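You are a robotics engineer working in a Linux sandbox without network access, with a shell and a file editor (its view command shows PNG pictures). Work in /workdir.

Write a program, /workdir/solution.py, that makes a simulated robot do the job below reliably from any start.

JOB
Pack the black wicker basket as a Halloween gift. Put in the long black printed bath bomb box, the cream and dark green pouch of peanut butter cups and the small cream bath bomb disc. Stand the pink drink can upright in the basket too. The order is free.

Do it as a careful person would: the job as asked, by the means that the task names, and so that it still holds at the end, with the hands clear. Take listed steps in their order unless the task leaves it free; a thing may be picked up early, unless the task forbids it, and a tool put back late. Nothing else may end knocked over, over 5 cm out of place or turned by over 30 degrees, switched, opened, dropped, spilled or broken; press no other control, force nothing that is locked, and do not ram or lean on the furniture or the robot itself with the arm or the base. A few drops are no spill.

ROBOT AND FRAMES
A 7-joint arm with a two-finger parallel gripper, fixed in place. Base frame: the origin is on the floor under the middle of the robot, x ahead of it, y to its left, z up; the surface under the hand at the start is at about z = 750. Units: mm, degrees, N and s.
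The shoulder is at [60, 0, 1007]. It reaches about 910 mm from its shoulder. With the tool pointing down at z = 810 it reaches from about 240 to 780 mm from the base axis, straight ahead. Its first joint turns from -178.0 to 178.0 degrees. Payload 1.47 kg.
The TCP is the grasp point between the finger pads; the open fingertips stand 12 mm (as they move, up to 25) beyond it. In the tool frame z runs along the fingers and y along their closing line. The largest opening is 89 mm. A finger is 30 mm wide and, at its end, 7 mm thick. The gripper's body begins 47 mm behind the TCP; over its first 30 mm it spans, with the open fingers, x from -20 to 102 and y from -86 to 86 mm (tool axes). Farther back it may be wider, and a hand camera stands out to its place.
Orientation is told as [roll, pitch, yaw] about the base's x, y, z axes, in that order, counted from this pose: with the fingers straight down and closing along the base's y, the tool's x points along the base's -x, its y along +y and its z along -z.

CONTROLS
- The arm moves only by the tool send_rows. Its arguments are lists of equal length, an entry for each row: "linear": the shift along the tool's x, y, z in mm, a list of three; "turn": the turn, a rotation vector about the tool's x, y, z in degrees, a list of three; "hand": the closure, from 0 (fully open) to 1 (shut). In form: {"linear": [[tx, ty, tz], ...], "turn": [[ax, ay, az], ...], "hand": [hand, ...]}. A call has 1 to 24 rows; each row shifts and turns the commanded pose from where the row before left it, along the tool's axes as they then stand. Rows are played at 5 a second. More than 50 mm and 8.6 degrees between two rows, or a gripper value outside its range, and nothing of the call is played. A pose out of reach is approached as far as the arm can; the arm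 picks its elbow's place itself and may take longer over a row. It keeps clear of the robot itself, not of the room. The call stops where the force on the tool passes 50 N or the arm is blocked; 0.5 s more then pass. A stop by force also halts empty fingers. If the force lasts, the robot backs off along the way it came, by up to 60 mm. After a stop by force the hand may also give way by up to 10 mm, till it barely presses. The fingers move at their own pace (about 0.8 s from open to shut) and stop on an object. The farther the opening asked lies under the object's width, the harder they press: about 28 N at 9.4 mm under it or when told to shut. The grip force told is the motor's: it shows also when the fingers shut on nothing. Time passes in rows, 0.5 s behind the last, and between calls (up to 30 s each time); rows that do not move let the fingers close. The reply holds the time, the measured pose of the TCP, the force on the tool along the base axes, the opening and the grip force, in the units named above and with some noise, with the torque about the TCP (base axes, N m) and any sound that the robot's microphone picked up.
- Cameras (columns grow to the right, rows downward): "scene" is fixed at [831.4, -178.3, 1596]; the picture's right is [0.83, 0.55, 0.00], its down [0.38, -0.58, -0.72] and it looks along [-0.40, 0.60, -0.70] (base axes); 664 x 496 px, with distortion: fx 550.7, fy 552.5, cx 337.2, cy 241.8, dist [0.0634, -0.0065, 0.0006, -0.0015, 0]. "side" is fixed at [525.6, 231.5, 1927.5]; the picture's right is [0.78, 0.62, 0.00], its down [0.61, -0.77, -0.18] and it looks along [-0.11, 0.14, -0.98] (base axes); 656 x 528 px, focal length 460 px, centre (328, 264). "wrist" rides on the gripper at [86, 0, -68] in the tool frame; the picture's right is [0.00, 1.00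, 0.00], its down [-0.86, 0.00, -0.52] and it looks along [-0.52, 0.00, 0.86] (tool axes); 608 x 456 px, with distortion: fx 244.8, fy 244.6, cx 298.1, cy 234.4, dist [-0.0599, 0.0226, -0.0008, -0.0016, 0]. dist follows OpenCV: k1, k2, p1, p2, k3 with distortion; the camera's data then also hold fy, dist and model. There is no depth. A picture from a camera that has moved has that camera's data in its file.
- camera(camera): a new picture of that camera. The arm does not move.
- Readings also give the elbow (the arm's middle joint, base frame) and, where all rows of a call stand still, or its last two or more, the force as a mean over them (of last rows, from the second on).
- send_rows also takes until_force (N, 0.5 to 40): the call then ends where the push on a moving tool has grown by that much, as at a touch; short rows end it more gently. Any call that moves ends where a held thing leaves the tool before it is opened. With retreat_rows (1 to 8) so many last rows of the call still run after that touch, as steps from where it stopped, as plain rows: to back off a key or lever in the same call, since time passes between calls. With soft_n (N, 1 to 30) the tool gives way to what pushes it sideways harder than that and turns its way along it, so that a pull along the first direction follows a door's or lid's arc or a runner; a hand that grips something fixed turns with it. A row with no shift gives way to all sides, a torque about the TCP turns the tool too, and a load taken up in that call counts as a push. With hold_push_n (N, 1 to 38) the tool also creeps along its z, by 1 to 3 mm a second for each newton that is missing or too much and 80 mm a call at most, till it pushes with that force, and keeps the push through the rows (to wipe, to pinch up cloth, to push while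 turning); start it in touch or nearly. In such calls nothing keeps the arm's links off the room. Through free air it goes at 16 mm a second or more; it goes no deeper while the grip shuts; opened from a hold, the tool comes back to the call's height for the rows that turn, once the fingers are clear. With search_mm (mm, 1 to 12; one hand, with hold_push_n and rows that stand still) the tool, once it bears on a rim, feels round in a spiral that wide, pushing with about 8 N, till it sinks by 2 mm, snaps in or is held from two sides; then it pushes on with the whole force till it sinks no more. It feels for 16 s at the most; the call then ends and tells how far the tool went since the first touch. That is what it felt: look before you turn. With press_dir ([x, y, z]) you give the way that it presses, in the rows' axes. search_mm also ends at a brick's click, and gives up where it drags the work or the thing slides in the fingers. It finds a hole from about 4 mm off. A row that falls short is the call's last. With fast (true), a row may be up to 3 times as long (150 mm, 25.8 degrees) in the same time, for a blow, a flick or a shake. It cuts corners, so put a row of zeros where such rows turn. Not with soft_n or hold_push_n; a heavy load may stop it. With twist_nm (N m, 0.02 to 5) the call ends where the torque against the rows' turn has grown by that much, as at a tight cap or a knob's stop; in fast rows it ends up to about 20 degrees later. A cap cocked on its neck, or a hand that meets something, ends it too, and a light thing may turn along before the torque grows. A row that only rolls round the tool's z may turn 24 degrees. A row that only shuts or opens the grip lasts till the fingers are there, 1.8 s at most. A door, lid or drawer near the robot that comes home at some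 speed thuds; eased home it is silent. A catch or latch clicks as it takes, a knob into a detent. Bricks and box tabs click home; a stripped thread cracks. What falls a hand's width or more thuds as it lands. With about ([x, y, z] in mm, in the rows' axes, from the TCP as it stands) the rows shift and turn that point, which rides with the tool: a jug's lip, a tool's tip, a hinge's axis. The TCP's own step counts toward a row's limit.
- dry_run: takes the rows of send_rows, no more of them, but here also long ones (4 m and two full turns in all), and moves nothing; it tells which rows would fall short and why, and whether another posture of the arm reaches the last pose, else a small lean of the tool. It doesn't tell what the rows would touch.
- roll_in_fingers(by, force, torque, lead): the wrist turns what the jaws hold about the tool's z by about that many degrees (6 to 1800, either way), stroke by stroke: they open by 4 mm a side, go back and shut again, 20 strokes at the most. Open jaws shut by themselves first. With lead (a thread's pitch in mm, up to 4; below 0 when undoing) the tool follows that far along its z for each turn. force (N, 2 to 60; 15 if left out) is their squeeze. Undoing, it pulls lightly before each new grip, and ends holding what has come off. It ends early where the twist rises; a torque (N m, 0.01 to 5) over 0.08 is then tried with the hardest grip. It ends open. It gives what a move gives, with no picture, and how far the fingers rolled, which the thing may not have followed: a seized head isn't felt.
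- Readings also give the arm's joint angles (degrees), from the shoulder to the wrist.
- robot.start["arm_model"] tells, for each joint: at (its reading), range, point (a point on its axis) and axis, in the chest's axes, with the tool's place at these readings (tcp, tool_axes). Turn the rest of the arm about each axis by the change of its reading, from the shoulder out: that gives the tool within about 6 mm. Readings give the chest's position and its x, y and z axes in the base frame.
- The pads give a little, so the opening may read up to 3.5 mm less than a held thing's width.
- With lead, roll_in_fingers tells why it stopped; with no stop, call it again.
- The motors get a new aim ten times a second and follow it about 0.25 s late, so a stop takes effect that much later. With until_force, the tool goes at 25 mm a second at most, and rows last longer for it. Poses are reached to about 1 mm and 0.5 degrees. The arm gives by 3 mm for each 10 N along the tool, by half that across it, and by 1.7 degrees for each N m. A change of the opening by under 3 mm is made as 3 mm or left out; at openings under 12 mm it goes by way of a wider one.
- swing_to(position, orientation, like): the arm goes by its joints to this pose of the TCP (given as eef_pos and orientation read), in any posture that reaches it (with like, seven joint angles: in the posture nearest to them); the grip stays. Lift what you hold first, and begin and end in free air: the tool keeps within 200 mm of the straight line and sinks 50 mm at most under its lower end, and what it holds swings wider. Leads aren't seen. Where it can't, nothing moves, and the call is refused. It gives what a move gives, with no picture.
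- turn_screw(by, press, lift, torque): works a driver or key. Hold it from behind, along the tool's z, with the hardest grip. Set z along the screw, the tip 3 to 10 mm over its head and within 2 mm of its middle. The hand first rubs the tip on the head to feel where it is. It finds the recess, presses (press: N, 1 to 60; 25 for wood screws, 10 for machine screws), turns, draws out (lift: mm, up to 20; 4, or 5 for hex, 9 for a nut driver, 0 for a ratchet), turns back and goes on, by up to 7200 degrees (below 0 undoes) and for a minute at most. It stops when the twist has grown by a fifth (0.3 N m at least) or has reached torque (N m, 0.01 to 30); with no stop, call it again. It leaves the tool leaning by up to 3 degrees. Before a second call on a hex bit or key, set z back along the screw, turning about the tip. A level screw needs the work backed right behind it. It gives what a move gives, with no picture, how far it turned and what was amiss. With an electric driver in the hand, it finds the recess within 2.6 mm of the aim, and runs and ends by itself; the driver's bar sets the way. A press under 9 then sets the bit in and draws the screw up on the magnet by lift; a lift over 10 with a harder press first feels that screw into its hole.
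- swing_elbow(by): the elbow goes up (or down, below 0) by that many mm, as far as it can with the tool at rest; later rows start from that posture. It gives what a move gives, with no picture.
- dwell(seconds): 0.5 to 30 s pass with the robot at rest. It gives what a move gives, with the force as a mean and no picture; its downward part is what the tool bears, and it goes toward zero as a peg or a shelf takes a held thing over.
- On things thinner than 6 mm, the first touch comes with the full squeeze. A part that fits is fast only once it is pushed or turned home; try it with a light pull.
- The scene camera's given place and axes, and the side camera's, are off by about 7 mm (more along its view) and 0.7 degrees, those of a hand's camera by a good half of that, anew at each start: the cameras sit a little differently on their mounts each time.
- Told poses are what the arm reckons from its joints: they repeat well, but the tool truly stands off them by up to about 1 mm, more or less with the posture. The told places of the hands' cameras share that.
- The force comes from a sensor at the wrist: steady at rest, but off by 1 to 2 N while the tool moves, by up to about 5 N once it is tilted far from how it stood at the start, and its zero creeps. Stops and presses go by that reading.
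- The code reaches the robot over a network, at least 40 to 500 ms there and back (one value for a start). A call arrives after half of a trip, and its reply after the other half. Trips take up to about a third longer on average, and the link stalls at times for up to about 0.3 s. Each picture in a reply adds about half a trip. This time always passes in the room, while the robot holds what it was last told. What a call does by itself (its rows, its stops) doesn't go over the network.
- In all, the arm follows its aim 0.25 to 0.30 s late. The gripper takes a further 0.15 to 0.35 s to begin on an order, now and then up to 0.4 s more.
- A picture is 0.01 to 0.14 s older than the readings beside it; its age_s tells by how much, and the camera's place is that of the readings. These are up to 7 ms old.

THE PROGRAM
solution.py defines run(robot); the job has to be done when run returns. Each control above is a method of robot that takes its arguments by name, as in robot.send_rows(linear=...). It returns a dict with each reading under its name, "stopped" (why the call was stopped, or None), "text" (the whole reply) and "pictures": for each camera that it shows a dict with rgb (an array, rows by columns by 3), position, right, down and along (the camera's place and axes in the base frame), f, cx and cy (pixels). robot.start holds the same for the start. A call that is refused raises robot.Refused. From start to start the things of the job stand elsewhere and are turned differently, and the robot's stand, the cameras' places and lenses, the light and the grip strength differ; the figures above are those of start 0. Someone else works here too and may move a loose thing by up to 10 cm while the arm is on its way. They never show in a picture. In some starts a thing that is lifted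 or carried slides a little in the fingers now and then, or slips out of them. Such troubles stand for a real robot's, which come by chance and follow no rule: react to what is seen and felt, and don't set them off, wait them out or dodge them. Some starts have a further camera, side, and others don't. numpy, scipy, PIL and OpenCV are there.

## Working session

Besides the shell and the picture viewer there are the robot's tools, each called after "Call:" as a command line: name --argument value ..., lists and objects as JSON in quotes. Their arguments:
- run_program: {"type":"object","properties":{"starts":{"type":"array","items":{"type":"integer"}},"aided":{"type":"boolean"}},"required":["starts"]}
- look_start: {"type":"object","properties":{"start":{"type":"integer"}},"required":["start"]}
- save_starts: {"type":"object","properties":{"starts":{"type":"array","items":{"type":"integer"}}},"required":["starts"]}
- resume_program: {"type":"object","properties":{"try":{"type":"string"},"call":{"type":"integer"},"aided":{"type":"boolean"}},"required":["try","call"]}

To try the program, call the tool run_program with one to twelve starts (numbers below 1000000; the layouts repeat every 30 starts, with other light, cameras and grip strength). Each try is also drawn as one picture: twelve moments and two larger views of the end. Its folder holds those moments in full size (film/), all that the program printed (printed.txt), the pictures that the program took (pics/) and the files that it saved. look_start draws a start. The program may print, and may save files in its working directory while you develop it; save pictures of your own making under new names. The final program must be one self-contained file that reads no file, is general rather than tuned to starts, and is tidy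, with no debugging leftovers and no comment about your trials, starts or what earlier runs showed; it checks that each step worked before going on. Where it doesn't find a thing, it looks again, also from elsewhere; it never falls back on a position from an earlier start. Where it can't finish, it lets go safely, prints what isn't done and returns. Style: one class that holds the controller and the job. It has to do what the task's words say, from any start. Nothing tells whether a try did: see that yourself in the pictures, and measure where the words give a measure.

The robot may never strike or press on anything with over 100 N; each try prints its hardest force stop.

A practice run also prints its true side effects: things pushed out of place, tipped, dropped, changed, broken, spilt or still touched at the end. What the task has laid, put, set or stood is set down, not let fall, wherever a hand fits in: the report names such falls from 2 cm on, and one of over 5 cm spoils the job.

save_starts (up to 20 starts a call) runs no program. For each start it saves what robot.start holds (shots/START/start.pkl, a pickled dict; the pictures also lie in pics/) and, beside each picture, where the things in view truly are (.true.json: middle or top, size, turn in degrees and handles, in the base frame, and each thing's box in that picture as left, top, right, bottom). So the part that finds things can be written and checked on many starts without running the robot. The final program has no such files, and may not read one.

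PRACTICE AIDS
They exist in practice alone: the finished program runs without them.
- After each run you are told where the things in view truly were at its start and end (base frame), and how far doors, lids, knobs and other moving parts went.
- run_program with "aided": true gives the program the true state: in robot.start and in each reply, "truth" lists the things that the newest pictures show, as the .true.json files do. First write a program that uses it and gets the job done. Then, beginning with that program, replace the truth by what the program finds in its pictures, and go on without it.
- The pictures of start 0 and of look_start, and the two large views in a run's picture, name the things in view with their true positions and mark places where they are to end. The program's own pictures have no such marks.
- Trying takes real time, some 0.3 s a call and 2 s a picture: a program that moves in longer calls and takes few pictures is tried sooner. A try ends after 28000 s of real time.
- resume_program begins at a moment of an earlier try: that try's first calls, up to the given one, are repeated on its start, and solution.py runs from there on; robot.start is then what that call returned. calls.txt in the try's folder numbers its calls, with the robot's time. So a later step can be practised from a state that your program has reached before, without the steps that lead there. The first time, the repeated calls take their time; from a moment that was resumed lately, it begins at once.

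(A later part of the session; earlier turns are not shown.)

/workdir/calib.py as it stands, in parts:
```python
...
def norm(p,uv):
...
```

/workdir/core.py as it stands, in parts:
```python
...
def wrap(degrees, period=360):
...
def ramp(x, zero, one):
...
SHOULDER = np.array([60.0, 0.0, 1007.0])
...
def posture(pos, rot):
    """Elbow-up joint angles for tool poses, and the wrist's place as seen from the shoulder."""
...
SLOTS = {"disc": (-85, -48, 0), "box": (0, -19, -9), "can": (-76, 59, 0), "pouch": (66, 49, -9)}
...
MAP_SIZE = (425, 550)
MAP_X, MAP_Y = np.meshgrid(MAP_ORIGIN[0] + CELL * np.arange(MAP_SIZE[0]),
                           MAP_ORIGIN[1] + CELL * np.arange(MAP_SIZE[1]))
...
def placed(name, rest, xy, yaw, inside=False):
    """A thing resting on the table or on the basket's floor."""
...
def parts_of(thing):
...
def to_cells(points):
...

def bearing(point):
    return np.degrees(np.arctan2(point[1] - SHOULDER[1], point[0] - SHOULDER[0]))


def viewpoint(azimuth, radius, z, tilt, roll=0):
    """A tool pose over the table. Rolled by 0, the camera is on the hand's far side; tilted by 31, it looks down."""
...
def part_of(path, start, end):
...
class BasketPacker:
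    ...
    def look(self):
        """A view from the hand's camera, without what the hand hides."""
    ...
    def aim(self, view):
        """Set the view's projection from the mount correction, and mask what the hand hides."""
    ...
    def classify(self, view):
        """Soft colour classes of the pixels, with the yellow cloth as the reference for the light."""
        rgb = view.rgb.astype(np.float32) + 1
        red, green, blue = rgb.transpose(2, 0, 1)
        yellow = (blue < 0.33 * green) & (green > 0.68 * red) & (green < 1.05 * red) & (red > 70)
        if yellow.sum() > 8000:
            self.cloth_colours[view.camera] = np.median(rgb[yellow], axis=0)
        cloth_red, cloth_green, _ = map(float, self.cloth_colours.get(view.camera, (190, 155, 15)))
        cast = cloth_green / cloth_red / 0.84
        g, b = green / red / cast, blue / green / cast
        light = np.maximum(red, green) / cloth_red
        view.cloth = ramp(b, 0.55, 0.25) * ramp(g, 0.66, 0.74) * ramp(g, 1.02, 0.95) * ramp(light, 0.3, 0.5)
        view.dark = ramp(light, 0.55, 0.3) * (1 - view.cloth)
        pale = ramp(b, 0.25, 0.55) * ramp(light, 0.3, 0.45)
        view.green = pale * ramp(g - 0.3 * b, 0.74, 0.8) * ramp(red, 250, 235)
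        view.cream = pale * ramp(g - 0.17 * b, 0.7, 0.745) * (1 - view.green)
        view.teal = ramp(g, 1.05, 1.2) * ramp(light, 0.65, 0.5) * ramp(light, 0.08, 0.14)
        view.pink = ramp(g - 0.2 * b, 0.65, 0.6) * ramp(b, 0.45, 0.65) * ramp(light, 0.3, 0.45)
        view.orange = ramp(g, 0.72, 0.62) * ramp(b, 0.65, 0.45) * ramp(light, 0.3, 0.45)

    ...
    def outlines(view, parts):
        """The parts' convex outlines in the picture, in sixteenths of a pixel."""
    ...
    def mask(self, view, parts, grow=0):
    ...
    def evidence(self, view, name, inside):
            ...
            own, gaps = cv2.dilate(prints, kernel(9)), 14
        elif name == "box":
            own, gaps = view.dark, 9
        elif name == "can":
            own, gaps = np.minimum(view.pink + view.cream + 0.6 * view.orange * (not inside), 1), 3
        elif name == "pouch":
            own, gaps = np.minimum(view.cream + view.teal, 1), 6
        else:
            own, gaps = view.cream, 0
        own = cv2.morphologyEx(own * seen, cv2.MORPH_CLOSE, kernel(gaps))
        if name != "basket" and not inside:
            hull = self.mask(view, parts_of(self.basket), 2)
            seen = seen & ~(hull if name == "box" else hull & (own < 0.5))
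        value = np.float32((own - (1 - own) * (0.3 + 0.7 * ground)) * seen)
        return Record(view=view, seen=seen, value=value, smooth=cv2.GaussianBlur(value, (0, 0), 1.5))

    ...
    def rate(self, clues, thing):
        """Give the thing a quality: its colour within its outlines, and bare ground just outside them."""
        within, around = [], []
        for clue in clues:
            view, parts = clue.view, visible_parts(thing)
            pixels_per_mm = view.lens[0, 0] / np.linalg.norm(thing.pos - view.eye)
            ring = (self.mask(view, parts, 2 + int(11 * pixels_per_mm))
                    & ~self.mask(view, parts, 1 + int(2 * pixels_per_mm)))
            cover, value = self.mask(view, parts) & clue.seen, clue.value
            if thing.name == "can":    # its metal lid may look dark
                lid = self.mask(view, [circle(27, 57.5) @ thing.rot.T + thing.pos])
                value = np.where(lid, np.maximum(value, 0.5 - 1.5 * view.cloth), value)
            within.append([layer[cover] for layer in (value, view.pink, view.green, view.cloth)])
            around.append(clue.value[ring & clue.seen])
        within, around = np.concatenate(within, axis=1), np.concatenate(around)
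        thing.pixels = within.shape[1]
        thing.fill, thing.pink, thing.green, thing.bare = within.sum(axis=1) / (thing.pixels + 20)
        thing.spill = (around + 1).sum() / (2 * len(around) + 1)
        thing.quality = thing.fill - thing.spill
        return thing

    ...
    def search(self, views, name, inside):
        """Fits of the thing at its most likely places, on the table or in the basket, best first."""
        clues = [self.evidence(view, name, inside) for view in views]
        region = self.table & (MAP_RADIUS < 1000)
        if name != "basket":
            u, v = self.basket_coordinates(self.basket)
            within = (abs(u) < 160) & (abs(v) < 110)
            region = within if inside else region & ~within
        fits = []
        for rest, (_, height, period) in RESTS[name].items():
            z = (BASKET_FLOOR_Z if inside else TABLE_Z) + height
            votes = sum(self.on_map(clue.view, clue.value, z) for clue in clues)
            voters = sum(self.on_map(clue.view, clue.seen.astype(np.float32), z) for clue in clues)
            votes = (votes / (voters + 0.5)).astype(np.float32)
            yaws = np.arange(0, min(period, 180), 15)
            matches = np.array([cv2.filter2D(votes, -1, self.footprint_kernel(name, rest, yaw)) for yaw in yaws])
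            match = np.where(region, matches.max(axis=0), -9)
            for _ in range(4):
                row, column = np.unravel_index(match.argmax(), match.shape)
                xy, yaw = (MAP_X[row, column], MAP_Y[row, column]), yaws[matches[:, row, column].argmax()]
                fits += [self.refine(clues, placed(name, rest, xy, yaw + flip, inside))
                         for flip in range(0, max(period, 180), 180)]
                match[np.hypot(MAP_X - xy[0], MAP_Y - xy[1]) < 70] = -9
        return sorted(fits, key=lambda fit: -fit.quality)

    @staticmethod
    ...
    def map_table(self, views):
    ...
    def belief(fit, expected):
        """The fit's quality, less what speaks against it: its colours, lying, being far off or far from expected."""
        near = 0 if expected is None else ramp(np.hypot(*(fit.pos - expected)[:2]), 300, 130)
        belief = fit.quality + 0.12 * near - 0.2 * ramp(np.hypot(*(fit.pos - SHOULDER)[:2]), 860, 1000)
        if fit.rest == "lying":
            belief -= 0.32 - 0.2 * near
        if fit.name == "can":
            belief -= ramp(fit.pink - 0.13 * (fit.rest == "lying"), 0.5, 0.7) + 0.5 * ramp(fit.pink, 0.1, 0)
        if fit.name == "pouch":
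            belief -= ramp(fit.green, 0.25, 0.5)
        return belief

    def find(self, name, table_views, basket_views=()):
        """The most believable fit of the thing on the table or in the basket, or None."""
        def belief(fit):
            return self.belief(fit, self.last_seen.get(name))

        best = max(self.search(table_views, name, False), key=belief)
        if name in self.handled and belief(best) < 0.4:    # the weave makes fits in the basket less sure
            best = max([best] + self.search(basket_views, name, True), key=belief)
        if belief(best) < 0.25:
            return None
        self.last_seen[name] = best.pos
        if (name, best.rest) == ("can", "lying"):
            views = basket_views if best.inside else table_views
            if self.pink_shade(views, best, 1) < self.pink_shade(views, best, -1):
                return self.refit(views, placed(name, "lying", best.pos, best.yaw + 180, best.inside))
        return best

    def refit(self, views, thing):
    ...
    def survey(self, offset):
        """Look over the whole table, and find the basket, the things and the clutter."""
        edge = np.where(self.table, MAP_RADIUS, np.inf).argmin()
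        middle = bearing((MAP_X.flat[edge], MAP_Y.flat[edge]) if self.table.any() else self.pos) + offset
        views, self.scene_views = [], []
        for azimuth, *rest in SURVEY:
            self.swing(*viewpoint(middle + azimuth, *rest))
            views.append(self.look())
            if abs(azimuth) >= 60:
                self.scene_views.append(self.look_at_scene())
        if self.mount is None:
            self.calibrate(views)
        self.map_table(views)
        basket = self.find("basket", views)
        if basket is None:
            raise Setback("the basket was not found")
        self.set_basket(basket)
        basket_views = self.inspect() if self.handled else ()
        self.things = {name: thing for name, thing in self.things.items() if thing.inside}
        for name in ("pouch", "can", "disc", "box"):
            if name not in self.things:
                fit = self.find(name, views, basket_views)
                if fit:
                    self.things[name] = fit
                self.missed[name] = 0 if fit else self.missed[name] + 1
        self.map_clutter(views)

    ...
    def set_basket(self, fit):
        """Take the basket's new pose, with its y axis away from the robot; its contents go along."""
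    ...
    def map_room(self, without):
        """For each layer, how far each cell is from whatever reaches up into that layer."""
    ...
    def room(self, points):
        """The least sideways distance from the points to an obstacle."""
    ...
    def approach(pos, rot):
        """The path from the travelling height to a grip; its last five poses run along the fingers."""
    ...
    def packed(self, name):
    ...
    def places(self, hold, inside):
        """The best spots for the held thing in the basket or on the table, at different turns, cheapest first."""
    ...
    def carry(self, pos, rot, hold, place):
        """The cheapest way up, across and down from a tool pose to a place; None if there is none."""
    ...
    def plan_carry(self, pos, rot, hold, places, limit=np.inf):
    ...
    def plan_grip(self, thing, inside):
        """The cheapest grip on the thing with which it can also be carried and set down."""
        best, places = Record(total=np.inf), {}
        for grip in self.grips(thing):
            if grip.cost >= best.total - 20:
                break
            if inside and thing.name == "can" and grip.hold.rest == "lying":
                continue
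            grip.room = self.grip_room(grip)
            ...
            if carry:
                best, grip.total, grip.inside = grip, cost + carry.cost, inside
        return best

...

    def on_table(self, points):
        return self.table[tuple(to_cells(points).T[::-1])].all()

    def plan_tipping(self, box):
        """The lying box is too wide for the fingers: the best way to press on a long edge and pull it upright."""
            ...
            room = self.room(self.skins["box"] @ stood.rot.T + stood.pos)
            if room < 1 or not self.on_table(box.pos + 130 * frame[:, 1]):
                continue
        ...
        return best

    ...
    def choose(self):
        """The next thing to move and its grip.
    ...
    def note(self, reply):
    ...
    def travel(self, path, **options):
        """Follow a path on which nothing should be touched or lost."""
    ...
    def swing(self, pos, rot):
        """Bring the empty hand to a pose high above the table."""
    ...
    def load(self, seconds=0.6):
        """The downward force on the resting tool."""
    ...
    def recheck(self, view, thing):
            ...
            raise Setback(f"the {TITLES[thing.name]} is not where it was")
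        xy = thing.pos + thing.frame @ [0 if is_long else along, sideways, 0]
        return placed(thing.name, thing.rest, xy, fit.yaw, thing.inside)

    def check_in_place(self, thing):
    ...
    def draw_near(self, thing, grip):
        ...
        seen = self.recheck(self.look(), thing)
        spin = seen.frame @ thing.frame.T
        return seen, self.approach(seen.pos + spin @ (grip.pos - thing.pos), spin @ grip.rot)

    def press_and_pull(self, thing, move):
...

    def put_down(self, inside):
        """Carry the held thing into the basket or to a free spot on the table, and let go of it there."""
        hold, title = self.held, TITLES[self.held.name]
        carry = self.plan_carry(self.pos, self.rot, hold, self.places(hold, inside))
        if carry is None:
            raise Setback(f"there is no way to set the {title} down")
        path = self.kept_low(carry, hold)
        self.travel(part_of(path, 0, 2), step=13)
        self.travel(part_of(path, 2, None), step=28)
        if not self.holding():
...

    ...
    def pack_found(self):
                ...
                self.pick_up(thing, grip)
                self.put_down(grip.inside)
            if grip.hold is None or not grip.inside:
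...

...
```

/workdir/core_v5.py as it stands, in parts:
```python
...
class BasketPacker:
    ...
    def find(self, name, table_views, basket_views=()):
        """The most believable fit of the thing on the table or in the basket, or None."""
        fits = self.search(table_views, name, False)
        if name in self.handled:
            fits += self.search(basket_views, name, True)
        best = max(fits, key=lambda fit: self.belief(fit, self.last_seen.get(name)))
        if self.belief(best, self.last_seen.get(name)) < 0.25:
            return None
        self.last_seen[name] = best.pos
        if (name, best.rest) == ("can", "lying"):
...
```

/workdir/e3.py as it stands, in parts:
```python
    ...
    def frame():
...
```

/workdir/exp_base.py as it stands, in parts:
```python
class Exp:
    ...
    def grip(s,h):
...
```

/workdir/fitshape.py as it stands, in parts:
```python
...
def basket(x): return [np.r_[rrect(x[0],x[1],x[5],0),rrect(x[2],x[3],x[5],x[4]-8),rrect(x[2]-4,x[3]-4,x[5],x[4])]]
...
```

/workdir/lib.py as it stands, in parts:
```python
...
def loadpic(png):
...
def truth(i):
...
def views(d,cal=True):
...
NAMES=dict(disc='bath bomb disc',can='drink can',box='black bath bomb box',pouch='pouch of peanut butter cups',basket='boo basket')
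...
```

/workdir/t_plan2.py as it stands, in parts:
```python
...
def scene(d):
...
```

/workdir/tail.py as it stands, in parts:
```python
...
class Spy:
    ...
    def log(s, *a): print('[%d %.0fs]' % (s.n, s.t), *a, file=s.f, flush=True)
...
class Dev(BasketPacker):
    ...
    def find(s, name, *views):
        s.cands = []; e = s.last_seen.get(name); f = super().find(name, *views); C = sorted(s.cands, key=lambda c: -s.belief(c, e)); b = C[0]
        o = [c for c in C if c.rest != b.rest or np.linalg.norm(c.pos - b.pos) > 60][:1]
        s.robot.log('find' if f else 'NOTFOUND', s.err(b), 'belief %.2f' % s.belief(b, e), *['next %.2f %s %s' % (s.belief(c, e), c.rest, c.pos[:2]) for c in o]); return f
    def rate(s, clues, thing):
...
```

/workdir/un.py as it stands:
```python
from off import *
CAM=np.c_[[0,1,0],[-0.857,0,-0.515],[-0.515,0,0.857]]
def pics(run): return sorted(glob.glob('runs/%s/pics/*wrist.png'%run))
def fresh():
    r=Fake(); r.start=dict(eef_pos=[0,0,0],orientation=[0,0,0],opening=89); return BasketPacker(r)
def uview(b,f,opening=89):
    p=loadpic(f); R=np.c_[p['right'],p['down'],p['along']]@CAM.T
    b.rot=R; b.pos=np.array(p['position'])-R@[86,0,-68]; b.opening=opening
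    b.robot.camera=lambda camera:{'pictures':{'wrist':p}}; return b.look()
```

```bash
cd /workdir; python3 - <<'E'
s=open('core.py').read()
def rep(a,b):
    global s
    assert s.count(a)==1,(s.count(a),a)
    s=s.replace(a,b)
rep("""        if yellow.sum() > 8000:
            self.cloth_colours[view.camera] = np.median(rgb[yellow], axis=0)
        cloth_red, cloth_green, _ = map(float, self.cloth_colours.get(view.camera, (190, 155, 15)))
        cast = cloth_green / cloth_red / 0.84
""","""        if yellow.sum() > 8000:    # the camera flattens highlights, so dim and bright pixels have their own cast
            reds, casts = red[yellow], (green / red / 0.84)[yellow]
            dim = reds <= max(200, np.percentile(reds, 3))
            self.cloth_colours[view.camera] = np.median(reds), np.median(casts[dim]), np.median(casts)
        cloth_red, dim_cast, bright_cast = map(float, self.cloth_colours.get(view.camera, (190, 1, 1)))
        cast = dim_cast + (bright_cast - dim_cast) * ramp(red, 200, max(cloth_red, 210))
""")
rep("""        view.teal =""","""        view.ivory = ramp(b, 0.25, 0.45) * ramp(light, 0.3, 0.45) * ramp(g - 0.17 * b, 0.67, 0.72) * (1 - view.green)
        view.teal =""")
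rep("own, gaps = view.cream, 0","own, gaps = view.ivory, 0")
rep("for _ in range(4):\n                row, column","for _ in range(8 if name == \"disc\" else 4):\n                row, column")
open('core.py','w').write(s)
E
cat > t_c2.py <<'E'
import sys,importlib,glob,pickle,numpy as np
from lib import loadpic,NAMES
from multiprocessing import Pool
import cv2; cv2.setNumThreads(1)
C=importlib.import_module(sys.argv[1]); names=sys.argv[2].split(',')
class Fake: pass
def one(d):
    M=pickle.load(open(d+'/views.pkl','rb')); F=sorted(glob.glob(d+'/pics/*wrist.png'))[-len(M):]
    r=Fake(); r.start=M[0]['reply']; b=C.BasketPacker(r); b.mount=M[-1]['mount']
    def view(k):
        b.note(M[k]['reply']); p=loadpic(F[k]); r.camera=lambda camera:{'pictures':{'wrist':p}}; return b.look()
    V=[view(k) for k in range(10)]; T=M[9]['truth']; b.map_table(V); t=T[NAMES['basket']]; b.set_basket(C.placed('basket','standing',t['centre'],t['yaw'])); out={}
    for n in names:
        Fs=b.search(V,n,False); c=np.array(T[NAMES[n]]['centre']); B=lambda f:b.belief(f,None); e=lambda f:np.linalg.norm(f.pos[:2]-c[:2])
        good=[f for f in Fs if e(f)<30 and f.rest=='standing']; bad=[f for f in Fs if not(e(f)<30 and f.rest=='standing')]
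        g=max(good,key=B) if good else None; x=max(bad,key=B)
        out[n]=(B(g) if g else -1,B(x),e(g) if g else 99,abs(C.wrap(g.yaw-T[NAMES[n]]['yaw'],180)) if g and n!='can' else 0)
        if g:   # the close look
            for k in range(10,len(M)):
                t=M[k]['truth'][NAMES[n]]; z=M[k]['rot'][:,2]; aim=M[k]['pos']+100*z
                if n in M[k]['things'] and not M[k]['things'][n].inside and np.linalg.norm(np.subtract(t['centre'],c))<2 and np.linalg.norm(aim[:2]-c[:2])<40 and abs(aim[2]-c[2]-{'disc':10,'can':28,'box':26,'pouch':80}[n])<18:
                    f=b.refit([view(k)],g); out[n+' close']=(f.fill,f.bare,e(f),abs(C.wrap(f.yaw-t['yaw'],180)) if n!='can' else 0); break
    return d[5:].replace('start',''),out
runs=[d for p in ('043','044','045','048','050','056') for d in sorted(glob.glob('runs/%s_*'%p))]
with Pool(2) as P: R=dict(P.map(one,runs,1))
pickle.dump(R,open('cache/c2_%s.pkl'%sys.argv[1],'wb'))
f=lambda L:' '.join('%s:%.2f'%(k,v) for v,k in L)
for n in names:
    X={k:v[n] for k,v in R.items()}; A=np.array(list(X.values()))
    print(n,'median',np.median(A,0).round(2),'\n  low',f(sorted((v[0],k) for k,v in X.items())[:4]),'\n  false',f(sorted((v[1],k) for k,v in X.items())[-4:]),'\n  margin',f(sorted((v[0]-v[1],k) for k,v in X.items())[:4]),'\n  err',f(sorted((v[2],k) for k,v in X.items())[-3:]),'yaw',f(sorted((v[3],k) for k,v in X.items())[-3:]))
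    X={k:v[n+' close'] for k,v in R.items() if n+' close' in v}
    if X: print('  close',len(X),np.median(list(X.values()),0).round(2),'fill',f(sorted((v[0],k) for k,v in X.items())[:2]),'bare',f(sorted((v[1],k) for k,v in X.items())[-2:]),'err',f(sorted((v[2],k) for k,v in X.items())[-2:]),'yaw',f(sorted((v[3],k) for k,v in X.items())[-4:]))
E
export OMP_NUM_THREADS=1 OPENBLAS_NUM_THREADS=1; time python3 t_c2.py core_v7 disc; time python3 t_c2.py core disc
```

```text
disc median [0.73 0.02 1.16 1.38] 
  low 050_211:0.35 056_337:0.46 043_24:0.48 045_102:0.54 
  false 043_6:0.22 044_87:0.22 045_105:0.29 050_211:0.29 
  margin 050_211:0.06 048_117:0.42 056_337:0.44 044_60:0.48 
  err 044_86:3.06 048_114:4.19 044_60:4.65 yaw 048_114:3.83 048_117:5.58 043_24:6.12
  close 63 [0.87 0.05 1.09 1.29] fill 056_337:0.18 056_386:0.23 bare 056_386:0.15 056_328:0.16 err 044_63:2.95 048_114:3.60 yaw 056_328:6.29 056_337:8.34 056_386:10.75 050_212:13.21
disc median [0.82 0.3  1.14 0.94] 
  low 056_386:0.67 043_24:0.68 044_86:0.68 048_116:0.69 
  false 044_75:0.40 050_211:0.41 044_60:0.43 045_101:0.46 
  margin 044_60:0.27 050_211:0.33 044_75:0.36 056_386:0.37 
  err 044_86:2.94 048_114:3.92 044_60:4.18 yaw 048_116:3.88 043_20:6.00 045_110:8.29
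  close 63 [0.92 0.05 1.08 1.29] fill 050_212:0.75 044_88:0.81 bare 056_328:0.15 050_212:0.20 err 048_114:4.22 050_212:6.47 yaw 044_88:6.29 050_215:7.63 050_220:9.00 050_212:22.38
real	0m51.901s
user	1m36.792s
sys	0m2.953s

real	0m49.780s
user	1m33.639s
sys	0m2.708s
```

```bash
cd /workdir; cat > t_c3.py <<'E'
from un import *
out=[]
for run,ks in (('050_start212',[10]),('050_start220',[10]),('056_start337',[10]),('056_start386',[15])):
    b,M=load('runs/'+run); b.mount=M[-1]['mount']; view(b,M[5])
    for k in ks:
        v=view(b,M[k]); t=M[k]['truth'][NAMES['disc']]; q=v.project@(np.array(t['centre'])-v.eye); x,y=(q[:2]/q[2]).astype(int)
        a=v.rgb[y-45:y+45,x-45:x+45]; c=np.uint8(255*np.dstack([v.ivory,v.cream,v.cloth]))[y-45:y+45,x-45:x+45]; out.append(np.vstack([a,c]))
for run in ('044_start60','045_start101','050_start211'):
    b,M=load('runs/'+run); b.mount=M[-1]['mount']; V=[view(b,m) for m in M[:10]]; T=M[9]['truth']; b.map_table(V); t=T[NAMES['basket']]; b.set_basket(placed('basket','standing',t['centre'],t['yaw']))
    Fs=sorted(b.search(V,'disc',False),key=lambda f:-b.belief(f,None)); f=Fs[1] if Fs[1].rest=='standing' else Fs[2]; print(run,f.rest,f.pos,f.fill,f.spill)
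    v=max(V,key=lambda v:(b.mask(v,parts_of(f))&v.free).sum()); q=v.project@(f.pos-v.eye); x,y=(q[:2]/q[2]).astype(int); x=np.clip(x,45,560); y=np.clip(y,45,410)
    a=v.rgb[y-45:y+45,x-45:x+45]; c=np.uint8(255*np.dstack([v.ivory,v.cream,v.cloth]))[y-45:y+45,x-45:x+45]; out.append(np.vstack([a,c]))
    for g in (Fs[0],f):
        px=np.concatenate([v.rgb[b.mask(v,parts_of(g))&v.free] for v in V]).astype(float); print('   b pct',np.percentile(px[:,2]/px[:,1],[25,50,75,90]).round(2),'g',np.percentile(px[:,1]/px[:,0],[25,50,75,90]).round(2))
cv2.imwrite('v/a.png',cv2.resize(np.hstack(out),None,fx=2.4,fy=2.4,interpolation=cv2.INTER_NEAREST)[...,::-1])
E
python3 t_c3.py
```

```text
044_start60 standing [839.3    4.62 773.5 ] 0.7090757 0.27798498
   b pct [0.6  0.73 0.8  0.83] g [0.78 0.83 0.86 0.89]
   b pct [0.64 0.66 0.67 0.68] g [0.76 0.77 0.77 0.78]
045_start101 standing [ -60.2  -696.73  773.5 ] 0.812418 0.35101962
   b pct [0.59 0.71 0.8  0.82] g [0.84 0.88 0.91 0.92]
   b pct [0.62 0.65 0.66 0.67] g [0.8  0.8  0.81 0.82]
050_start211 standing [ 637.93 -603.41  773.5 ] 0.9561643 0.5442787
   b pct [0.42 0.63 0.82 0.91] g [0.8  0.86 0.95 0.98]
   b pct [0.64 0.68 0.72 0.79] g [0.84 0.86 0.89 0.94]
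```

View /workdir/v/a.png

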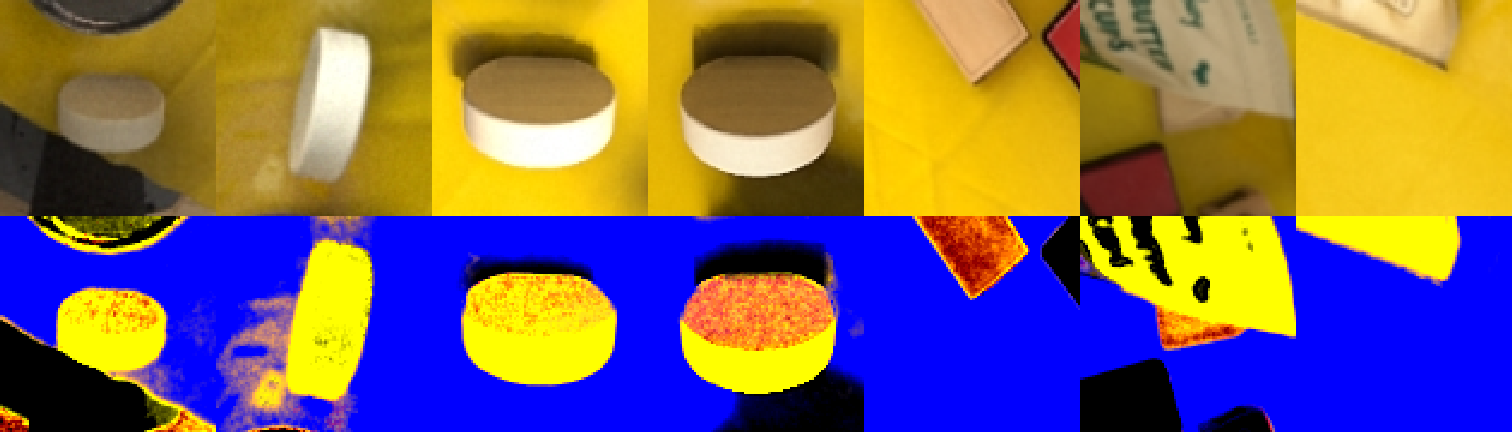

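```bash
cd /workdir; python3 - <<'E'
s=open('core.py').read()
def rep(a,b):
    global s
    assert s.count(a)==1,(s.count(a),a)
    s=s.replace(a,b)
rep("(value, view.pink, view.green, view.cloth)])","(value, view.pink, view.green, view.cream, view.cloth)])")
rep("thing.fill, thing.pink, thing.green, thing.bare =","thing.fill, thing.pink, thing.green, thing.cream, thing.bare =")
rep("""            belief -= ramp(fit.green, 0.25, 0.5)
""","""            belief -= ramp(fit.green, 0.25, 0.5)
        if fit.name == "disc":    # a gift tag is as tan as the disc's shaded side, but nowhere as pale as its top
            belief -= 0.3 * ramp(fit.cream, 0.5, 0.2)
""")
rep("""        xy = thing.pos + thing.frame @ [0 if is_long else along, sideways, 0]
        return placed(thing.name, thing.rest, xy, fit.yaw, thing.inside)
""","""        trust = 0.5 if thing.name == "disc" else 1    # a gleam on the cloth can pass for a part of the disc
        xy = thing.pos + trust * thing.frame @ [0 if is_long else along, sideways, 0]
        return placed(thing.name, thing.rest, xy, thing.yaw + trust * (fit.yaw - thing.yaw), thing.inside)
""")
# keep the planned carry as a fallback
rep("""                best, grip.total, grip.inside = grip, cost + carry.cost, inside
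""","""                best, grip.total, grip.inside, grip.carry = grip, cost + carry.cost, inside, carry
""")
rep("""    def put_down(self, inside):""","""    def put_down(self, inside, planned=None):""")
rep("""        carry = self.plan_carry(self.pos, self.rot, hold, self.places(hold, inside))
""","""        carry = self.plan_carry(self.pos, self.rot, hold, self.places(hold, inside)) or planned
""")
rep("""        self.travel(part_of(path, 0, 2), step=13)
""","""        self.travel(part_of(path, 1, 2), step=13)
""")
rep("self.put_down(grip.inside)","self.put_down(grip.inside, grip.carry)")
rep("""        spin = seen.frame @ thing.frame.T
        return seen, self.approach(seen.pos + spin @ (grip.pos - thing.pos), spin @ grip.rot)
""","""        spin = seen.frame @ thing.frame.T
        return seen, self.approach(seen.pos + spin @ (grip.pos - thing.pos), spin @ grip.rot)
""")
open('core.py','w').write(s)
E
export OMP_NUM_THREADS=1 OPENBLAS_NUM_THREADS=1; python3 t_c2.py core disc,can,pouch,box,basket;  python3 t_c2.py core_v7 can,pouch; python3 -c "
import pickle; s=pickle.load(open('shots/211/start.pkl','rb')); print([j['range'] for j in s['arm_model']['joints']])"
```

```text
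disc median [0.82 0.27 1.14 0.94] 
  low 056_386:0.67 043_24:0.68 044_86:0.68 048_116:0.69 
  false 056_364:0.38 044_75:0.40 050_211:0.41 045_101:0.46 
  margin 050_211:0.33 044_75:0.36 044_60:0.36 048_116:0.37 
  err 044_86:2.94 048_114:3.92 044_60:4.18 yaw 048_116:3.88 043_20:6.00 045_110:8.29
  close 63 [0.92 0.05 1.08 1.29] fill 050_212:0.75 044_88:0.81 bare 056_328:0.15 050_212:0.20 err 048_114:4.22 050_212:6.47 yaw 044_88:6.29 050_215:7.63 050_220:9.00 050_212:22.38
can median [ 0.62 -0.12  1.41  0.  ] 
  low 056_337:0.41 056_322:0.46 044_89:0.48 045_106:0.49 
  false 050_211:-0.02 048_112:-0.02 056_322:0.04 043_22:0.05 
  margin 056_322:0.42 056_337:0.52 050_211:0.55 043_21:0.61 
  err 048_119:5.39 044_67:6.40 056_337:7.07 yaw 056_364:0.00 056_375:0.00 056_386:0.00
  close 59 [0.82 0.03 1.41 0.  ] fill 043_1:0.64 045_102:0.65 bare 056_357:0.07 043_24:0.08 err 050_205:3.16 048_119:4.24 yaw 056_355:0.00 056_357:0.00 056_375:0.00 056_386:0.00
pouch median [0.65 0.16 3.64 3.64] 
  low 048_116:0.46 044_68:0.48 044_67:0.53 050_218:0.54 
  false 045_105:0.25 056_386:0.26 050_219:0.26 048_116:0.32 
  margin 048_116:0.14 050_217:0.31 044_68:0.33 045_105:0.34 
  err 044_65:5.74 043_4:5.86 050_214:5.86 yaw 043_24:5.99 050_212:6.55 045_109:7.10
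  close 64 [0.85 0.07 7.53 4.08] fill 056_357:0.69 048_116:0.70 bare 050_220:0.12 044_65:0.13 err 056_351:15.40 045_100:15.41 yaw 050_211:7.49 044_62:7.95 043_24:8.08 043_1:10.29
box median [0.7  0.01 2.1  0.36] 
  low 044_89:0.56 056_337:0.58 043_1:0.58 044_67:0.58 
  false 045_100:0.22 043_22:0.22 050_218:0.22 056_322:0.22 
  margin 044_68:0.44 056_322:0.45 050_218:0.48 043_1:0.48 
  err 045_102:5.34 050_220:5.44 044_88:6.46 yaw 045_108:1.36 043_4:1.64 050_214:1.64
  close 63 [0.88 0.05 3.89 0.28] fill 056_309:0.50 043_21:0.53 bare 056_309:0.23 043_21:0.23 err 056_386:13.09 043_20:13.98 yaw 056_364:0.73 045_110:0.73 045_102:0.82 056_309:1.00
basket median [0.75 0.16 2.17 0.  ] 
  low 044_87:0.64 044_89:0.64 050_220:0.66 044_63:0.67 
  false 045_111:0.24 045_107:0.25 056_355:0.28 048_115:0.29 
  margin 048_115:0.46 048_117:0.46 044_87:0.47 044_89:0.48 
  err 043_24:3.68 044_88:3.87 048_115:4.13 yaw 056_351:0.31 056_386:0.31 043_22:0.62
can median [ 0.61 -0.12  1.41  0.  ] 
  low 056_337:0.32 056_364:0.37 050_211:0.42 056_322:0.45 
  false 050_211:-0.03 048_112:-0.02 056_322:0.04 043_22:0.05 
  margin 056_322:0.41 056_337:0.43 050_211:0.44 056_364:0.49 
  err 044_67:5.00 048_119:5.39 056_337:5.66 yaw 056_364:0.00 056_375:0.00 056_386:0.00
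  close 59 [0.79 0.03 1.41 0.  ] fill 056_343:0.55 056_328:0.59 bare 056_357:0.07 043_24:0.08 err 050_205:3.16 048_119:4.24 yaw 056_355:0.00 056_357:0.00 056_375:0.00 056_386:0.00
pouch median [0.65 0.16 3.61 3.55] 
  low 050_211:0.32 048_116:0.45 044_68:0.48 043_1:0.51 
  false 045_107:0.29 056_386:0.30 048_116:0.31 050_217:0.33 
  margin 050_211:0.06 048_116:0.14 050_217:0.24 045_102:0.32 
  err 044_65:5.74 043_4:5.86 050_214:5.86 yaw 043_24:5.99 050_212:6.55 045_109:7.10
  close 64 [0.84 0.07 7.83 4.08] fill 048_116:0.69 043_6:0.69 bare 050_220:0.12 044_65:0.13 err 050_220:15.60 043_1:15.87 yaw 044_62:7.67 043_24:8.08 050_211:8.89 043_1:12.39Traceback (most recent call last):
  File "<string>", line 2, in <module>
    import pickle; s=pickle.load(open('shots/211/start.pkl','rb')); print([j['range'] for j in s['arm_model']['joints']])
                                                                                               ~~~~~~~~~~~~~~^^^^^^^^^^
KeyError: 'joints'
```

```bash
cd /workdir; cat > t_c4.py <<'E'
from un import *
out=[]
for run in '045_start101 044_start75 056_start364 050_start211 048_start116 050_start214 050_start215 050_start216 050_start217 050_start218'.split():
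    b,M=load('runs/'+run); b.mount=M[-1]['mount']; V=[view(b,m) for m in M[:10]]; T=M[9]['truth']; b.map_table(V); t=T[NAMES['basket']]; b.set_basket(placed('basket','standing',t['centre'],t['yaw']))
    Fs=sorted(b.search(V,'disc',False),key=lambda f:-b.belief(f,None)); f=[f for f in Fs if np.linalg.norm(f.pos-Fs[0].pos)>40][0]
    print(run,*['%s fill%.2f spill%.2f cream%.2f px%d |'%(g.rest[0],g.fill,g.spill,g.cream,g.pixels) for g in (Fs[0],f)],end=' ')
    W=sorted(V,key=lambda v:-(b.mask(v,parts_of(f))&v.free).sum())[:2]; col=[]
    for v in W:
        im=v.rgb.copy(); cv2.polylines(im,[o//16 for o in b.outlines(v,parts_of(f))],True,(255,0,255),1); q=v.project@(f.pos-v.eye); x,y=(q[:2]/q[2]).astype(int); x=np.clip(x,45,560); y=np.clip(y,45,410); col.append(im[y-45:y+45,x-45:x+45])
    out.append(np.vstack(col))
    for g in (Fs[0],f):
        px=np.concatenate([v.rgb[b.mask(v,parts_of(g))&v.free] for v in V]).astype(float); c=b.cloth_colours['wrist'][2]; print('b75 %.2f g75 %.2f'%(np.percentile(px[:,2]/px[:,1],75)/c,np.percentile(px[:,1]/px[:,0],75)/c),end=' | ')
    print()
cv2.imwrite('v/a.png',cv2.resize(np.hstack(out),None,fx=1.7,fy=1.7,interpolation=cv2.INTER_NEAREST)[...,::-1])
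E
python3 t_c4.py; python3 -c "
import pickle; s=pickle.load(open('shots/211/start.pkl','rb')); a=s['arm_model']; print(list(a)); print(str(a)[:100]); import re; print(re.findall(r'range.: (\[.*?\])',str(a)))"
```

```text
045_start101 s fill0.87 spill0.02 cream0.88 px1310 | s fill0.81 spill0.35 cream0.52 px1903 | b75 0.84 g75 0.95 | b75 0.69 g75 0.85 | 
044_start75 s fill0.82 spill0.06 cream0.87 px1822 | s fill0.82 spill0.42 cream0.67 px1961 | b75 0.78 g75 0.93 | b75 0.66 g75 0.86 | 
056_start364 s fill0.88 spill0.02 cream0.89 px1701 | s fill0.84 spill0.46 cream0.74 px3229 | b75 0.88 g75 0.95 | b75 0.72 g75 0.87 | 
050_start211 s fill0.79 spill0.05 cream0.78 px1757 | s fill0.96 spill0.54 cream0.94 px2595 | b75 0.83 g75 0.96 | b75 0.73 g75 0.90 | 
048_start116 s fill0.88 spill0.19 cream0.87 px1744 | s fill0.74 spill0.42 cream0.53 px3237 | b75 0.84 g75 0.95 | b75 0.70 g75 0.86 | 
050_start214 s fill0.96 spill0.04 cream0.91 px1882 | s fill0.70 spill0.46 cream0.34 px3204 | b75 0.86 g75 0.94 | b75 0.72 g75 0.84 | 
050_start215 s fill0.88 spill0.09 cream0.78 px2019 | s fill0.68 spill0.40 cream0.37 px3397 | b75 0.87 g75 0.96 | b75 0.73 g75 0.85 | 
050_start216 s fill0.89 spill0.04 cream0.90 px1836 | s fill0.74 spill0.42 cream0.56 px3279 | b75 0.85 g75 0.95 | b75 0.72 g75 0.87 | 
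050_start217 s fill0.93 spill0.10 cream0.92 px1987 | s fill0.76 spill0.40 cream0.45 px1875 | b75 0.86 g75 0.95 | b75 0.71 g75 0.85 | 
050_start218 s fill0.76 spill0.02 cream0.75 px2348 | s fill0.94 spill0.81 cream0.94 px1851 | b75 0.86 g75 0.93 | b75 0.96 g75 0.98 | 
['at', 'range', 'point', 'axis', 'slides', 'tcp', 'tool_axes']
{'at': [-66.04, -7.53, -0.01, 87.39, -0.12, 100.0, 114.03], 'range': [[-175.0, 175.0], [-116.0, 118.
['[[-175.0, 175.0]']
```

View /workdir/v/a.png

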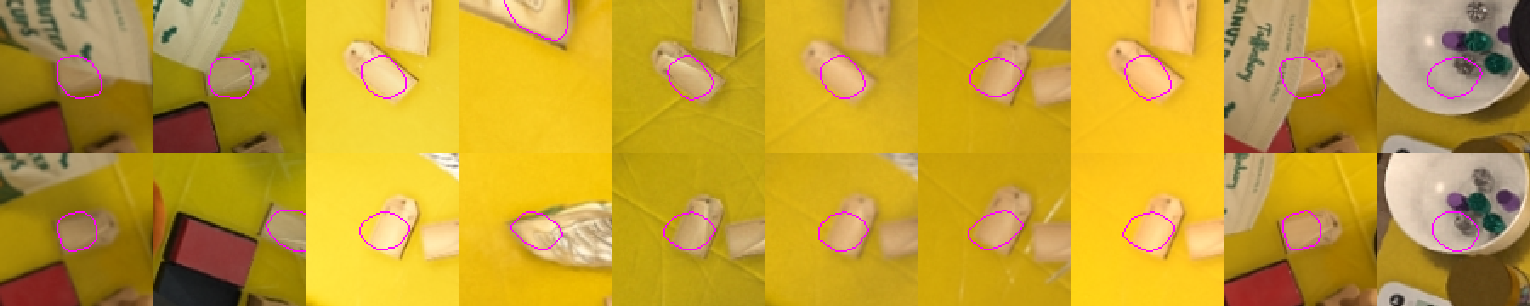

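```bash
cd /workdir; python3 - <<'E'
s=open('core.py').read()
def rep(a,b):
    global s
    assert s.count(a)==1,(s.count(a),a)
    s=s.replace(a,b)
rep("(value, view.pink, view.green, view.cream, view.cloth)])","(value, view.pink, view.green, view.cloth)])")
rep("thing.fill, thing.pink, thing.green, thing.cream, thing.bare =","thing.fill, thing.pink, thing.green, thing.bare =")
rep("""        if fit.name == "disc":    # a gift tag is as tan as the disc's shaded side, but nowhere as pale as its top
            belief -= 0.3 * ramp(fit.cream, 0.5, 0.2)
""","""        if fit.name == "disc":    # a gift tag has the colour of its shaded side, but is larger
            belief -= 0.25 * ramp(fit.spill, 0.2, 0.35)
""")
open('core.py','w').write(s)
E
export OMP_NUM_THREADS=1 OPENBLAS_NUM_THREADS=1; python3 t_c2.py core disc; python3 -c "
import pickle; s=pickle.load(open('shots/211/start.pkl','rb')); print(s['arm_model']['range'])"
cat > t_c5.py <<'E'
from un import *
np.set_printoptions(precision=0,suppress=True)
b,M=load('runs/050_start205')
for m in M:
    if 84<m['n']<125: print(m['n'],m['pos'],np.array(m['reply']['joint angles']),posture(m['pos'],m['rot'])[0])
b,M=load('runs/048_start116'); b.mount=M[-1]['mount']; V=[view(b,m) for m in M[:10]]; T=M[9]['truth']; b.map_table(V); t=T[NAMES['basket']]; b.set_basket(placed('basket','standing',t['centre'],t['yaw']))
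print(T[NAMES['pouch']]['centre'])
for f in sorted(b.search(V,'pouch',False),key=lambda f:-b.belief(f,None))[:5]: print(f.rest,f.pos,'fill%.2f spill%.2f green%.2f pink%.2f bel %.2f'%(f.fill,f.spill,f.green,f.pink,b.belief(f,None)))
E
python3 t_c5.py
```

```text
disc median [0.82 0.06 1.14 0.94] 
  low 044_86:0.59 056_386:0.67 043_24:0.68 048_116:0.69 
  false 044_63:0.17 056_341:0.17 045_101:0.21 044_60:0.30 
  margin 044_60:0.40 050_211:0.58 044_86:0.61 044_75:0.61 
  err 044_86:2.94 048_114:3.92 044_60:4.18 yaw 048_116:3.88 043_20:6.00 045_110:8.29
  close 63 [0.92 0.05 1.08 1.29] fill 050_212:0.75 044_88:0.81 bare 056_328:0.15 050_212:0.20 err 048_114:4.22 050_212:6.47 yaw 044_88:6.29 050_215:7.63 050_220:9.00 050_212:22.38
[[-175.0, 175.0], [-116.0, 118.0], [-175.0, 175.0], [-3.0, 181.0], [-175.0, 175.0], [-95.0, 178.0], [-175.0, 175.0]]
88 [ 510.   -2. 1230.] [ -0. -26.  -0. 112.  -0.  62.  -0.] [ -0. -26.  -0. 112.  -0.  61.  -0.]
91 [ 408.  286. 1230.] [ 38. -26.   1. 112.   1.  62.  -0.] [ 39. -26.   0. 112.   0.  62.  -0.]
93 [ 141.  442. 1230.] [ 77. -27.   2. 112.   1.  61.  -1.] [ 79. -27.   0. 112.   0.  61.  -0.]
96 [-162.  394. 1230.] [164. -32. -30. 111. -25.  66.  18.] [119. -26.   0. 112.  -0.  61.  -0.]
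102 [ 492. -127. 1230.] [-16. -26.  -0. 112.   0.  61.  -0.] [-17. -27.  -0. 112.   1.  61.  -1.]
105 [ 473.  179. 1231.] [ 23. -26.   0. 112.   0.  62.  -0.] [ 23. -26.   0. 112.   0.  62.  -0.]
107 [ 260.  403. 1230.] [ 63. -26.   1. 112.   0.  62.   0.] [ 64. -26.   0. 112.  -0.  61.   0.]
109 [ -44.  437. 1230.] [100. -27.   2. 112.   2.  61.  -1.] [103. -27.   0. 112.  -0.  61.   0.]
112 [   9.  659. 1189.] [93. 18.  1. 68. -0. 66.  0.] [94. 18.  0. 68.  0. 66. -0.]
114 [ 386.  574. 1190.] [60. 18.  0. 67. -0. 67.  0.] [60. 18.  0. 67.  0. 67. -0.]
116 [ 650.  297. 1190.] [28. 18. -2. 67.  1. 66. -0.] [27. 18.  0. 67.  0. 66.  0.]
118 [ 714.  -86. 1190.] [-7. 18. -0. 67.  0. 67. -0.] [-8. 18. -0. 67.  0. 67. -0.]
120 [ 553.  166. 1150.] [ 20.  13.   1.  70.  -5.  98. 102.] [ 21.  13.   0.  70.  -5.  98. 102.]
122 [ 250.  484. 1150.] [  64.   13.    2.   70.    4.   98. -102.] [  66.   13.    0.   70.    5.   98. -102.]
124 [ 441.  286. 1131.] [ 58.   2. -14.  89. -14.  91.  97.] [ 44.   2.   0.  89. -15.  91.  98.]
[750.0, 77.0, 847.0]
standing [751.  80. 848.] fill0.65 spill0.14 green0.26 pink0.00 bel 0.46
standing [546. 232. 848.] fill0.78 spill0.46 green0.00 pink0.00 bel 0.32
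standing [751.  84. 848.] fill0.60 spill0.24 green0.26 pink0.00 bel 0.31
standing [545. 246. 848.] fill0.81 spill0.56 green0.00 pink0.00 bel 0.25
lying [-145.  801.  780.] fill0.94 spill0.55 green0.03 pink0.00 bel 0.07
```

```bash
cd /workdir; python3 - <<'E'
s=open('core.py').read()
def rep(a,b):
    global s
    assert s.count(a)==1,(s.count(a),a)
    s=s.replace(a,b)
rep("""                match[np.hypot(MAP_X - xy[0], MAP_Y - xy[1]) < 70] = -9
        return sorted(fits, key=lambda fit: -fit.quality)
""","""                match[np.hypot(MAP_X - xy[0], MAP_Y - xy[1]) < 70] = -9
        return [fit for fit in fits if covers(region, fit.pos)]
""")
rep('''"""Fits of the thing at its most likely places, on the table or in the basket, best first."""''','''"""Fits of the thing at its most likely places, on the table or in the basket."""''')
rep("""def bearing(point):""",'''def covers(region, points):
    """Whether all the points lie over that region of the map."""
    return region[tuple(to_cells(points).clip(0, np.array(MAP_SIZE) - 1).T[::-1])].all()


def bearing(point):''')
rep("""    def on_table(self, points):
        return self.table[tuple(to_cells(points).T[::-1])].all()

""","")
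s=s.replace("self.on_table(","covers(self.table, ")
rep("""        best = max(self.search(table_views, name, False), key=belief)
        if name in self.handled and belief(best) < 0.4:    # the weave makes fits in the basket less sure
            best = max([best] + self.search(basket_views, name, True), key=belief)
        if belief(best) < 0.25:
            return None
""","""        fits = self.search(table_views, name, False)
        if name in self.handled and all(belief(fit) < 0.4 for fit in fits):    # fits in the basket are less sure
            fits += self.search(basket_views, name, True)
        if all(belief(fit) < 0.25 for fit in fits):
            return None
        best = max(fits, key=belief)
""")
rep("self.swing(*viewpoint(middle + azimuth, *rest))","self.swing(*viewpoint(np.clip(middle + azimuth, -108, 108), *rest))")
open('core.py','w').write(s)
t=open('tail.py').read()
t=t.replace("key=lambda c: -s.belief(c, e)); b = C[0]","key=lambda c: -s.belief(c, e))\n        if not C: s.robot.log('NOTFOUND', name); return f\n        b = C[0]")
open('tail.py','w').write(t)
E
awk 'length>120{print FILENAME": "FNR": "length}' core.py
cat > t_c6.py <<'E'
from un import *
from multiprocessing import Pool
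cv2.setNumThreads(1)
def one(d):
    b,M=load(d); b.mount=M[-1]['mount']; V=[view(b,m) for m in M[:10]]; T=M[9]['truth']; b.map_table(V); t=T[NAMES['basket']]; b.set_basket(placed('basket','standing',t['centre'],t['yaw']))
    Fs=b.search(V,'pouch',False); c=np.array(T[NAMES['pouch']]['centre']); g=max([f for f in Fs if np.linalg.norm(f.pos-c)<30],key=lambda f:f.quality)
    o=[f for f in Fs if np.linalg.norm(f.pos-c)>100 and f.rest=='standing' and f.green>0.2]; o=max(o,key=lambda f:f.quality) if o else None
    x=max([b.belief(f,None) for f in Fs if np.linalg.norm(f.pos-c)>30 or f.rest=='lying'])
    return g.quality,g.green,o.quality if o else -1,o.green if o else 1,x,int(d.split('start')[1])
runs=[d for p in ('043','044','045','048','050','056') for d in sorted(glob.glob('runs/%s_*'%p))]
with Pool(2) as P: A=np.array(P.map(one,runs,1))
print(A[np.argsort(-A[:,1])[:5]]); print(A[np.argsort(-A[:,2])[:5]]); print(A[np.argsort(-A[:,4])[:3]])
E
OMP_NUM_THREADS=1 OPENBLAS_NUM_THREADS=1 python3 t_c6.py
```

```text
[[  0.51   0.26  -1.     1.     0.07 116.  ]
 [  0.66   0.24   0.04   0.39   0.19 107.  ]
 [  0.66   0.22  -1.     1.     0.24 341.  ]
 [  0.59   0.21  -1.     1.     0.14 337.  ]
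 [  0.62   0.21  -1.     1.     0.14  75.  ]]
[[  0.72   0.01   0.15   0.36   0.18 211.  ]
 [  0.59   0.14   0.06   0.42   0.21 102.  ]
 [  0.66   0.24   0.04   0.39   0.19 107.  ]
 [  0.64   0.16  -0.01   0.43   0.18 328.  ]
 [  0.68   0.04  -0.05   0.5    0.15 115.  ]]
[[  0.67   0.15  -1.     1.     0.26 219.  ]
 [  0.59   0.17  -1.     1.     0.25 105.  ]
 [  0.68   0.16  -1.     1.     0.25 309.  ]]
```

```bash
cd /workdir; cat t_plan2.py; cat drop.py; python3 - <<'E'
from lib import *
from core import *
for n in ('pouch','box','can','disc'):
    r=[]
    for i in range(30):
        T=truth(i)
        if NAMES[n] in T:
            c=np.array(T[NAMES[n]]['centre']); r.append(round(float(np.hypot(c[0]-60,c[1]))))
    print(n,sorted(r))
E
```

```text
from off import *
import os
def scene(d):
    f='cache/'+os.path.basename(d)+'.pkl'; b,M=load(d); T=M[9]['truth']
    P=lambda n:placed(n,'standing',T[NAMES[n]]['centre'],T[NAMES[n]]['yaw'])
    b.set_basket(P('basket'))
    for n in SLOTS: b.things[n]=P(n); b.last_seen[n]=b.things[n].pos
    if not os.path.exists(f):
        b.mount=M[-1]['mount']; V=[view(b,m) for m in M[:10]]; b.map_table(V); b.map_clutter(V); pickle.dump((b.table,b.clutter),open(f,'wb'))
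    b.table,b.clutter=pickle.load(open(f,'rb')); return b
if __name__=='__main__':
  for d in sys.argv[1:]:
    b=scene(d); out=d[14:]
    for _ in SLOTS:
        t0=time.time()
        try: t,g=b.choose(); n=t.name
        except Setback as e: out+=' | '+str(e); break
        b.map_room(n); p=b.kept_low(g.carry,g.hold); z=np.round(p[0][:,2]-p[0][0,2]); dd=np.linalg.norm(np.diff(p[0][:,:2],axis=0),axis=1)
        out+=' | %s c%.0f r%.0f t%d l%d '%(n,g.total,g.room,g.tilt,g.lean)+','.join('%d:%d'%(h,dd[z[1:]==h].sum()) for h in np.unique(z) if dd[z[1:]==h].sum()>10)+' %.0fs'%(time.time()-t0)
        b.things[n]=g.carry.place.thing
    print(out,flush=True)

# ---- stress test: let chosen things fall during their first carry
class Drop(Dev):
    def kept_low(s, carry, hold):
        p = super().kept_low(carry, hold)
        if hold.name in s.drops and carry.place.thing.inside:
            f = s.drops.pop(hold.name); d = np.r_[0, np.cumsum(np.linalg.norm(np.diff(p[0], axis=0), axis=1))]
            k = max(2, int(np.searchsorted(d, f * d[-1] if f <= 1 else f)) + 1)
            s.travel(part_of(p, 0, 2), step=13); s.travel(part_of(p, 2, k), step=28)
            s.robot.log('DROP', hold.name, f, s.pos, 'uv', (s.basket.frame.T @ (s.pos - s.basket.pos))[:2])
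            BasketPacker.open_to(s, min(hold.width + 8, 89) if hold.name != 'pouch' else 14); BasketPacker.open_to(s, 0)
            raise Setback('dropped on purpose')
        return p
def run(robot):
    spy = Spy(robot); d = Drop(spy); t0 = time.time(); rng = np.random.default_rng(int(abs(robot.start['pictures']['scene']['position'][0]) * 10) + SEED)
    d.drops = {n: round(float(rng.uniform(*SPAN)), 2) for n in rng.permutation(WHICH)[:COUNT]}
    import builtins
    globals()['print'] = lambda *a, **k: builtins.print(*a, **k) if k else spy.log('PRINT', *a)
    try: d.pack()
    except Exception: spy.log(traceback.format_exc()); builtins.print(traceback.format_exc()[-300:])
    spy.log('END real %.0f' % (time.time() - t0))
    pickle.dump(spy.views, open('views.pkl', 'wb'))
pouch [516, 557, 590, 605, 628, 629, 635, 639, 667, 671, 689, 694, 702, 715, 721, 721, 731, 744, 745, 753, 753, 754, 761, 766, 773, 779, 787, 798, 804, 852]
box [592, 660, 678, 730, 735, 743, 745, 747, 750, 753, 760, 763, 766, 768, 770, 771, 771, 772, 774, 778, 780, 792, 794, 799, 799, 800, 806, 823, 829, 831]
can [404, 407, 417, 471, 479, 510, 530, 534, 536, 544, 544, 545, 559, 587, 607, 648, 657, 657, 665, 675, 686, 694, 700, 718, 739, 759, 765, 769, 825, 833]
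disc [357, 359, 370, 405, 407, 426, 432, 434, 435, 466, 482, 485, 489, 506, 526, 535, 545, 548, 552, 565, 594, 603, 611, 612, 618, 624, 624, 641, 650, 679]
```

```bash
cd /workdir; cat > t_mc.py <<'E'
from t_plan2 import *
from multiprocessing import Pool
cv2.setNumThreads(1)
RUNS={}
for p in ('043','044','045','048','050','056'):
    for d in sorted(glob.glob('runs/%s_*'%p)): RUNS.setdefault(int(d.split('start')[1])%30,d)
LIM=dict(pouch=855,box=835,can=835,disc=720)
def make(seed):
    rng=np.random.default_rng(seed); b=scene(RUNS[sorted(RUNS)[seed%len(RUNS)]])
    for n in SLOTS:
        b.map_room(n); t=b.things[n]
        for _ in range(200):
            m=placed(n,'standing',t.pos[:2]+rng.uniform(-100,100,2),rng.uniform(-180,180)); P=b.skins[n]@m.rot.T+m.pos
            if b.room(P)>=22 and covers(b.table,P+(P-m.pos)*0.2) and np.hypot(*(m.pos-SHOULDER)[:2])<LIM[n] and np.any(np.abs(b.basket.frame.T@(m.pos-b.basket.pos))[:2]>[187,137]): b.things[n]=m; b.last_seen[n]=m.pos; break
    return b
def one(seed):
    b=make(seed); out='%d'%seed; b.idle_looks=1; t0=time.time()
    for _ in range(14):
        if all(b.packed(n) for n in SLOTS): return 'OK '+out+' %.0fs'%(time.time()-t0)
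        try: t,g=b.choose(); n=t.name
        except Setback as e:
            if b.idle_looks>=3: return 'FAIL '+out+' | '+str(e)[-20:]+' '+' '.join('%s r%.0f y%.0f'%(n,np.hypot(*(t.pos-SHOULDER)[:2]),wrap(t.yaw-bearing(t.pos))) for n,t in b.things.items() if not t.inside)
            b.idle_looks=3; out+=' | stuck'; continue
        out+=' | %s%s c%.0f r%.0f'%(n,'' if g.inside else ' TABLE',g.total,g.room); b.things[n]=g.carry.place.thing; b.last_seen[n]=b.things[n].pos; b.idle_looks=0
        if not g.inside: b.shifted[n]+=1; b.idle_looks=1
    return 'LOOP '+out
if __name__=='__main__':
    with Pool(2) as P:
        for r in P.imap_unordered(one,eval(sys.argv[1])): print(r,flush=True)
E
export OMP_NUM_THREADS=1 OPENBLAS_NUM_THREADS=1; timeout 1700 python3 t_mc.py 'range(120)' > mc.txt 2>&1; cut -d' ' -f1 mc.txt | sort | uniq -c; grep -v ^OK mc.txt | cut -c1-220
```

```text
Still running in the background as job /tmp/bash_jobs.1000/7af007112e13 (pid 12229).
```

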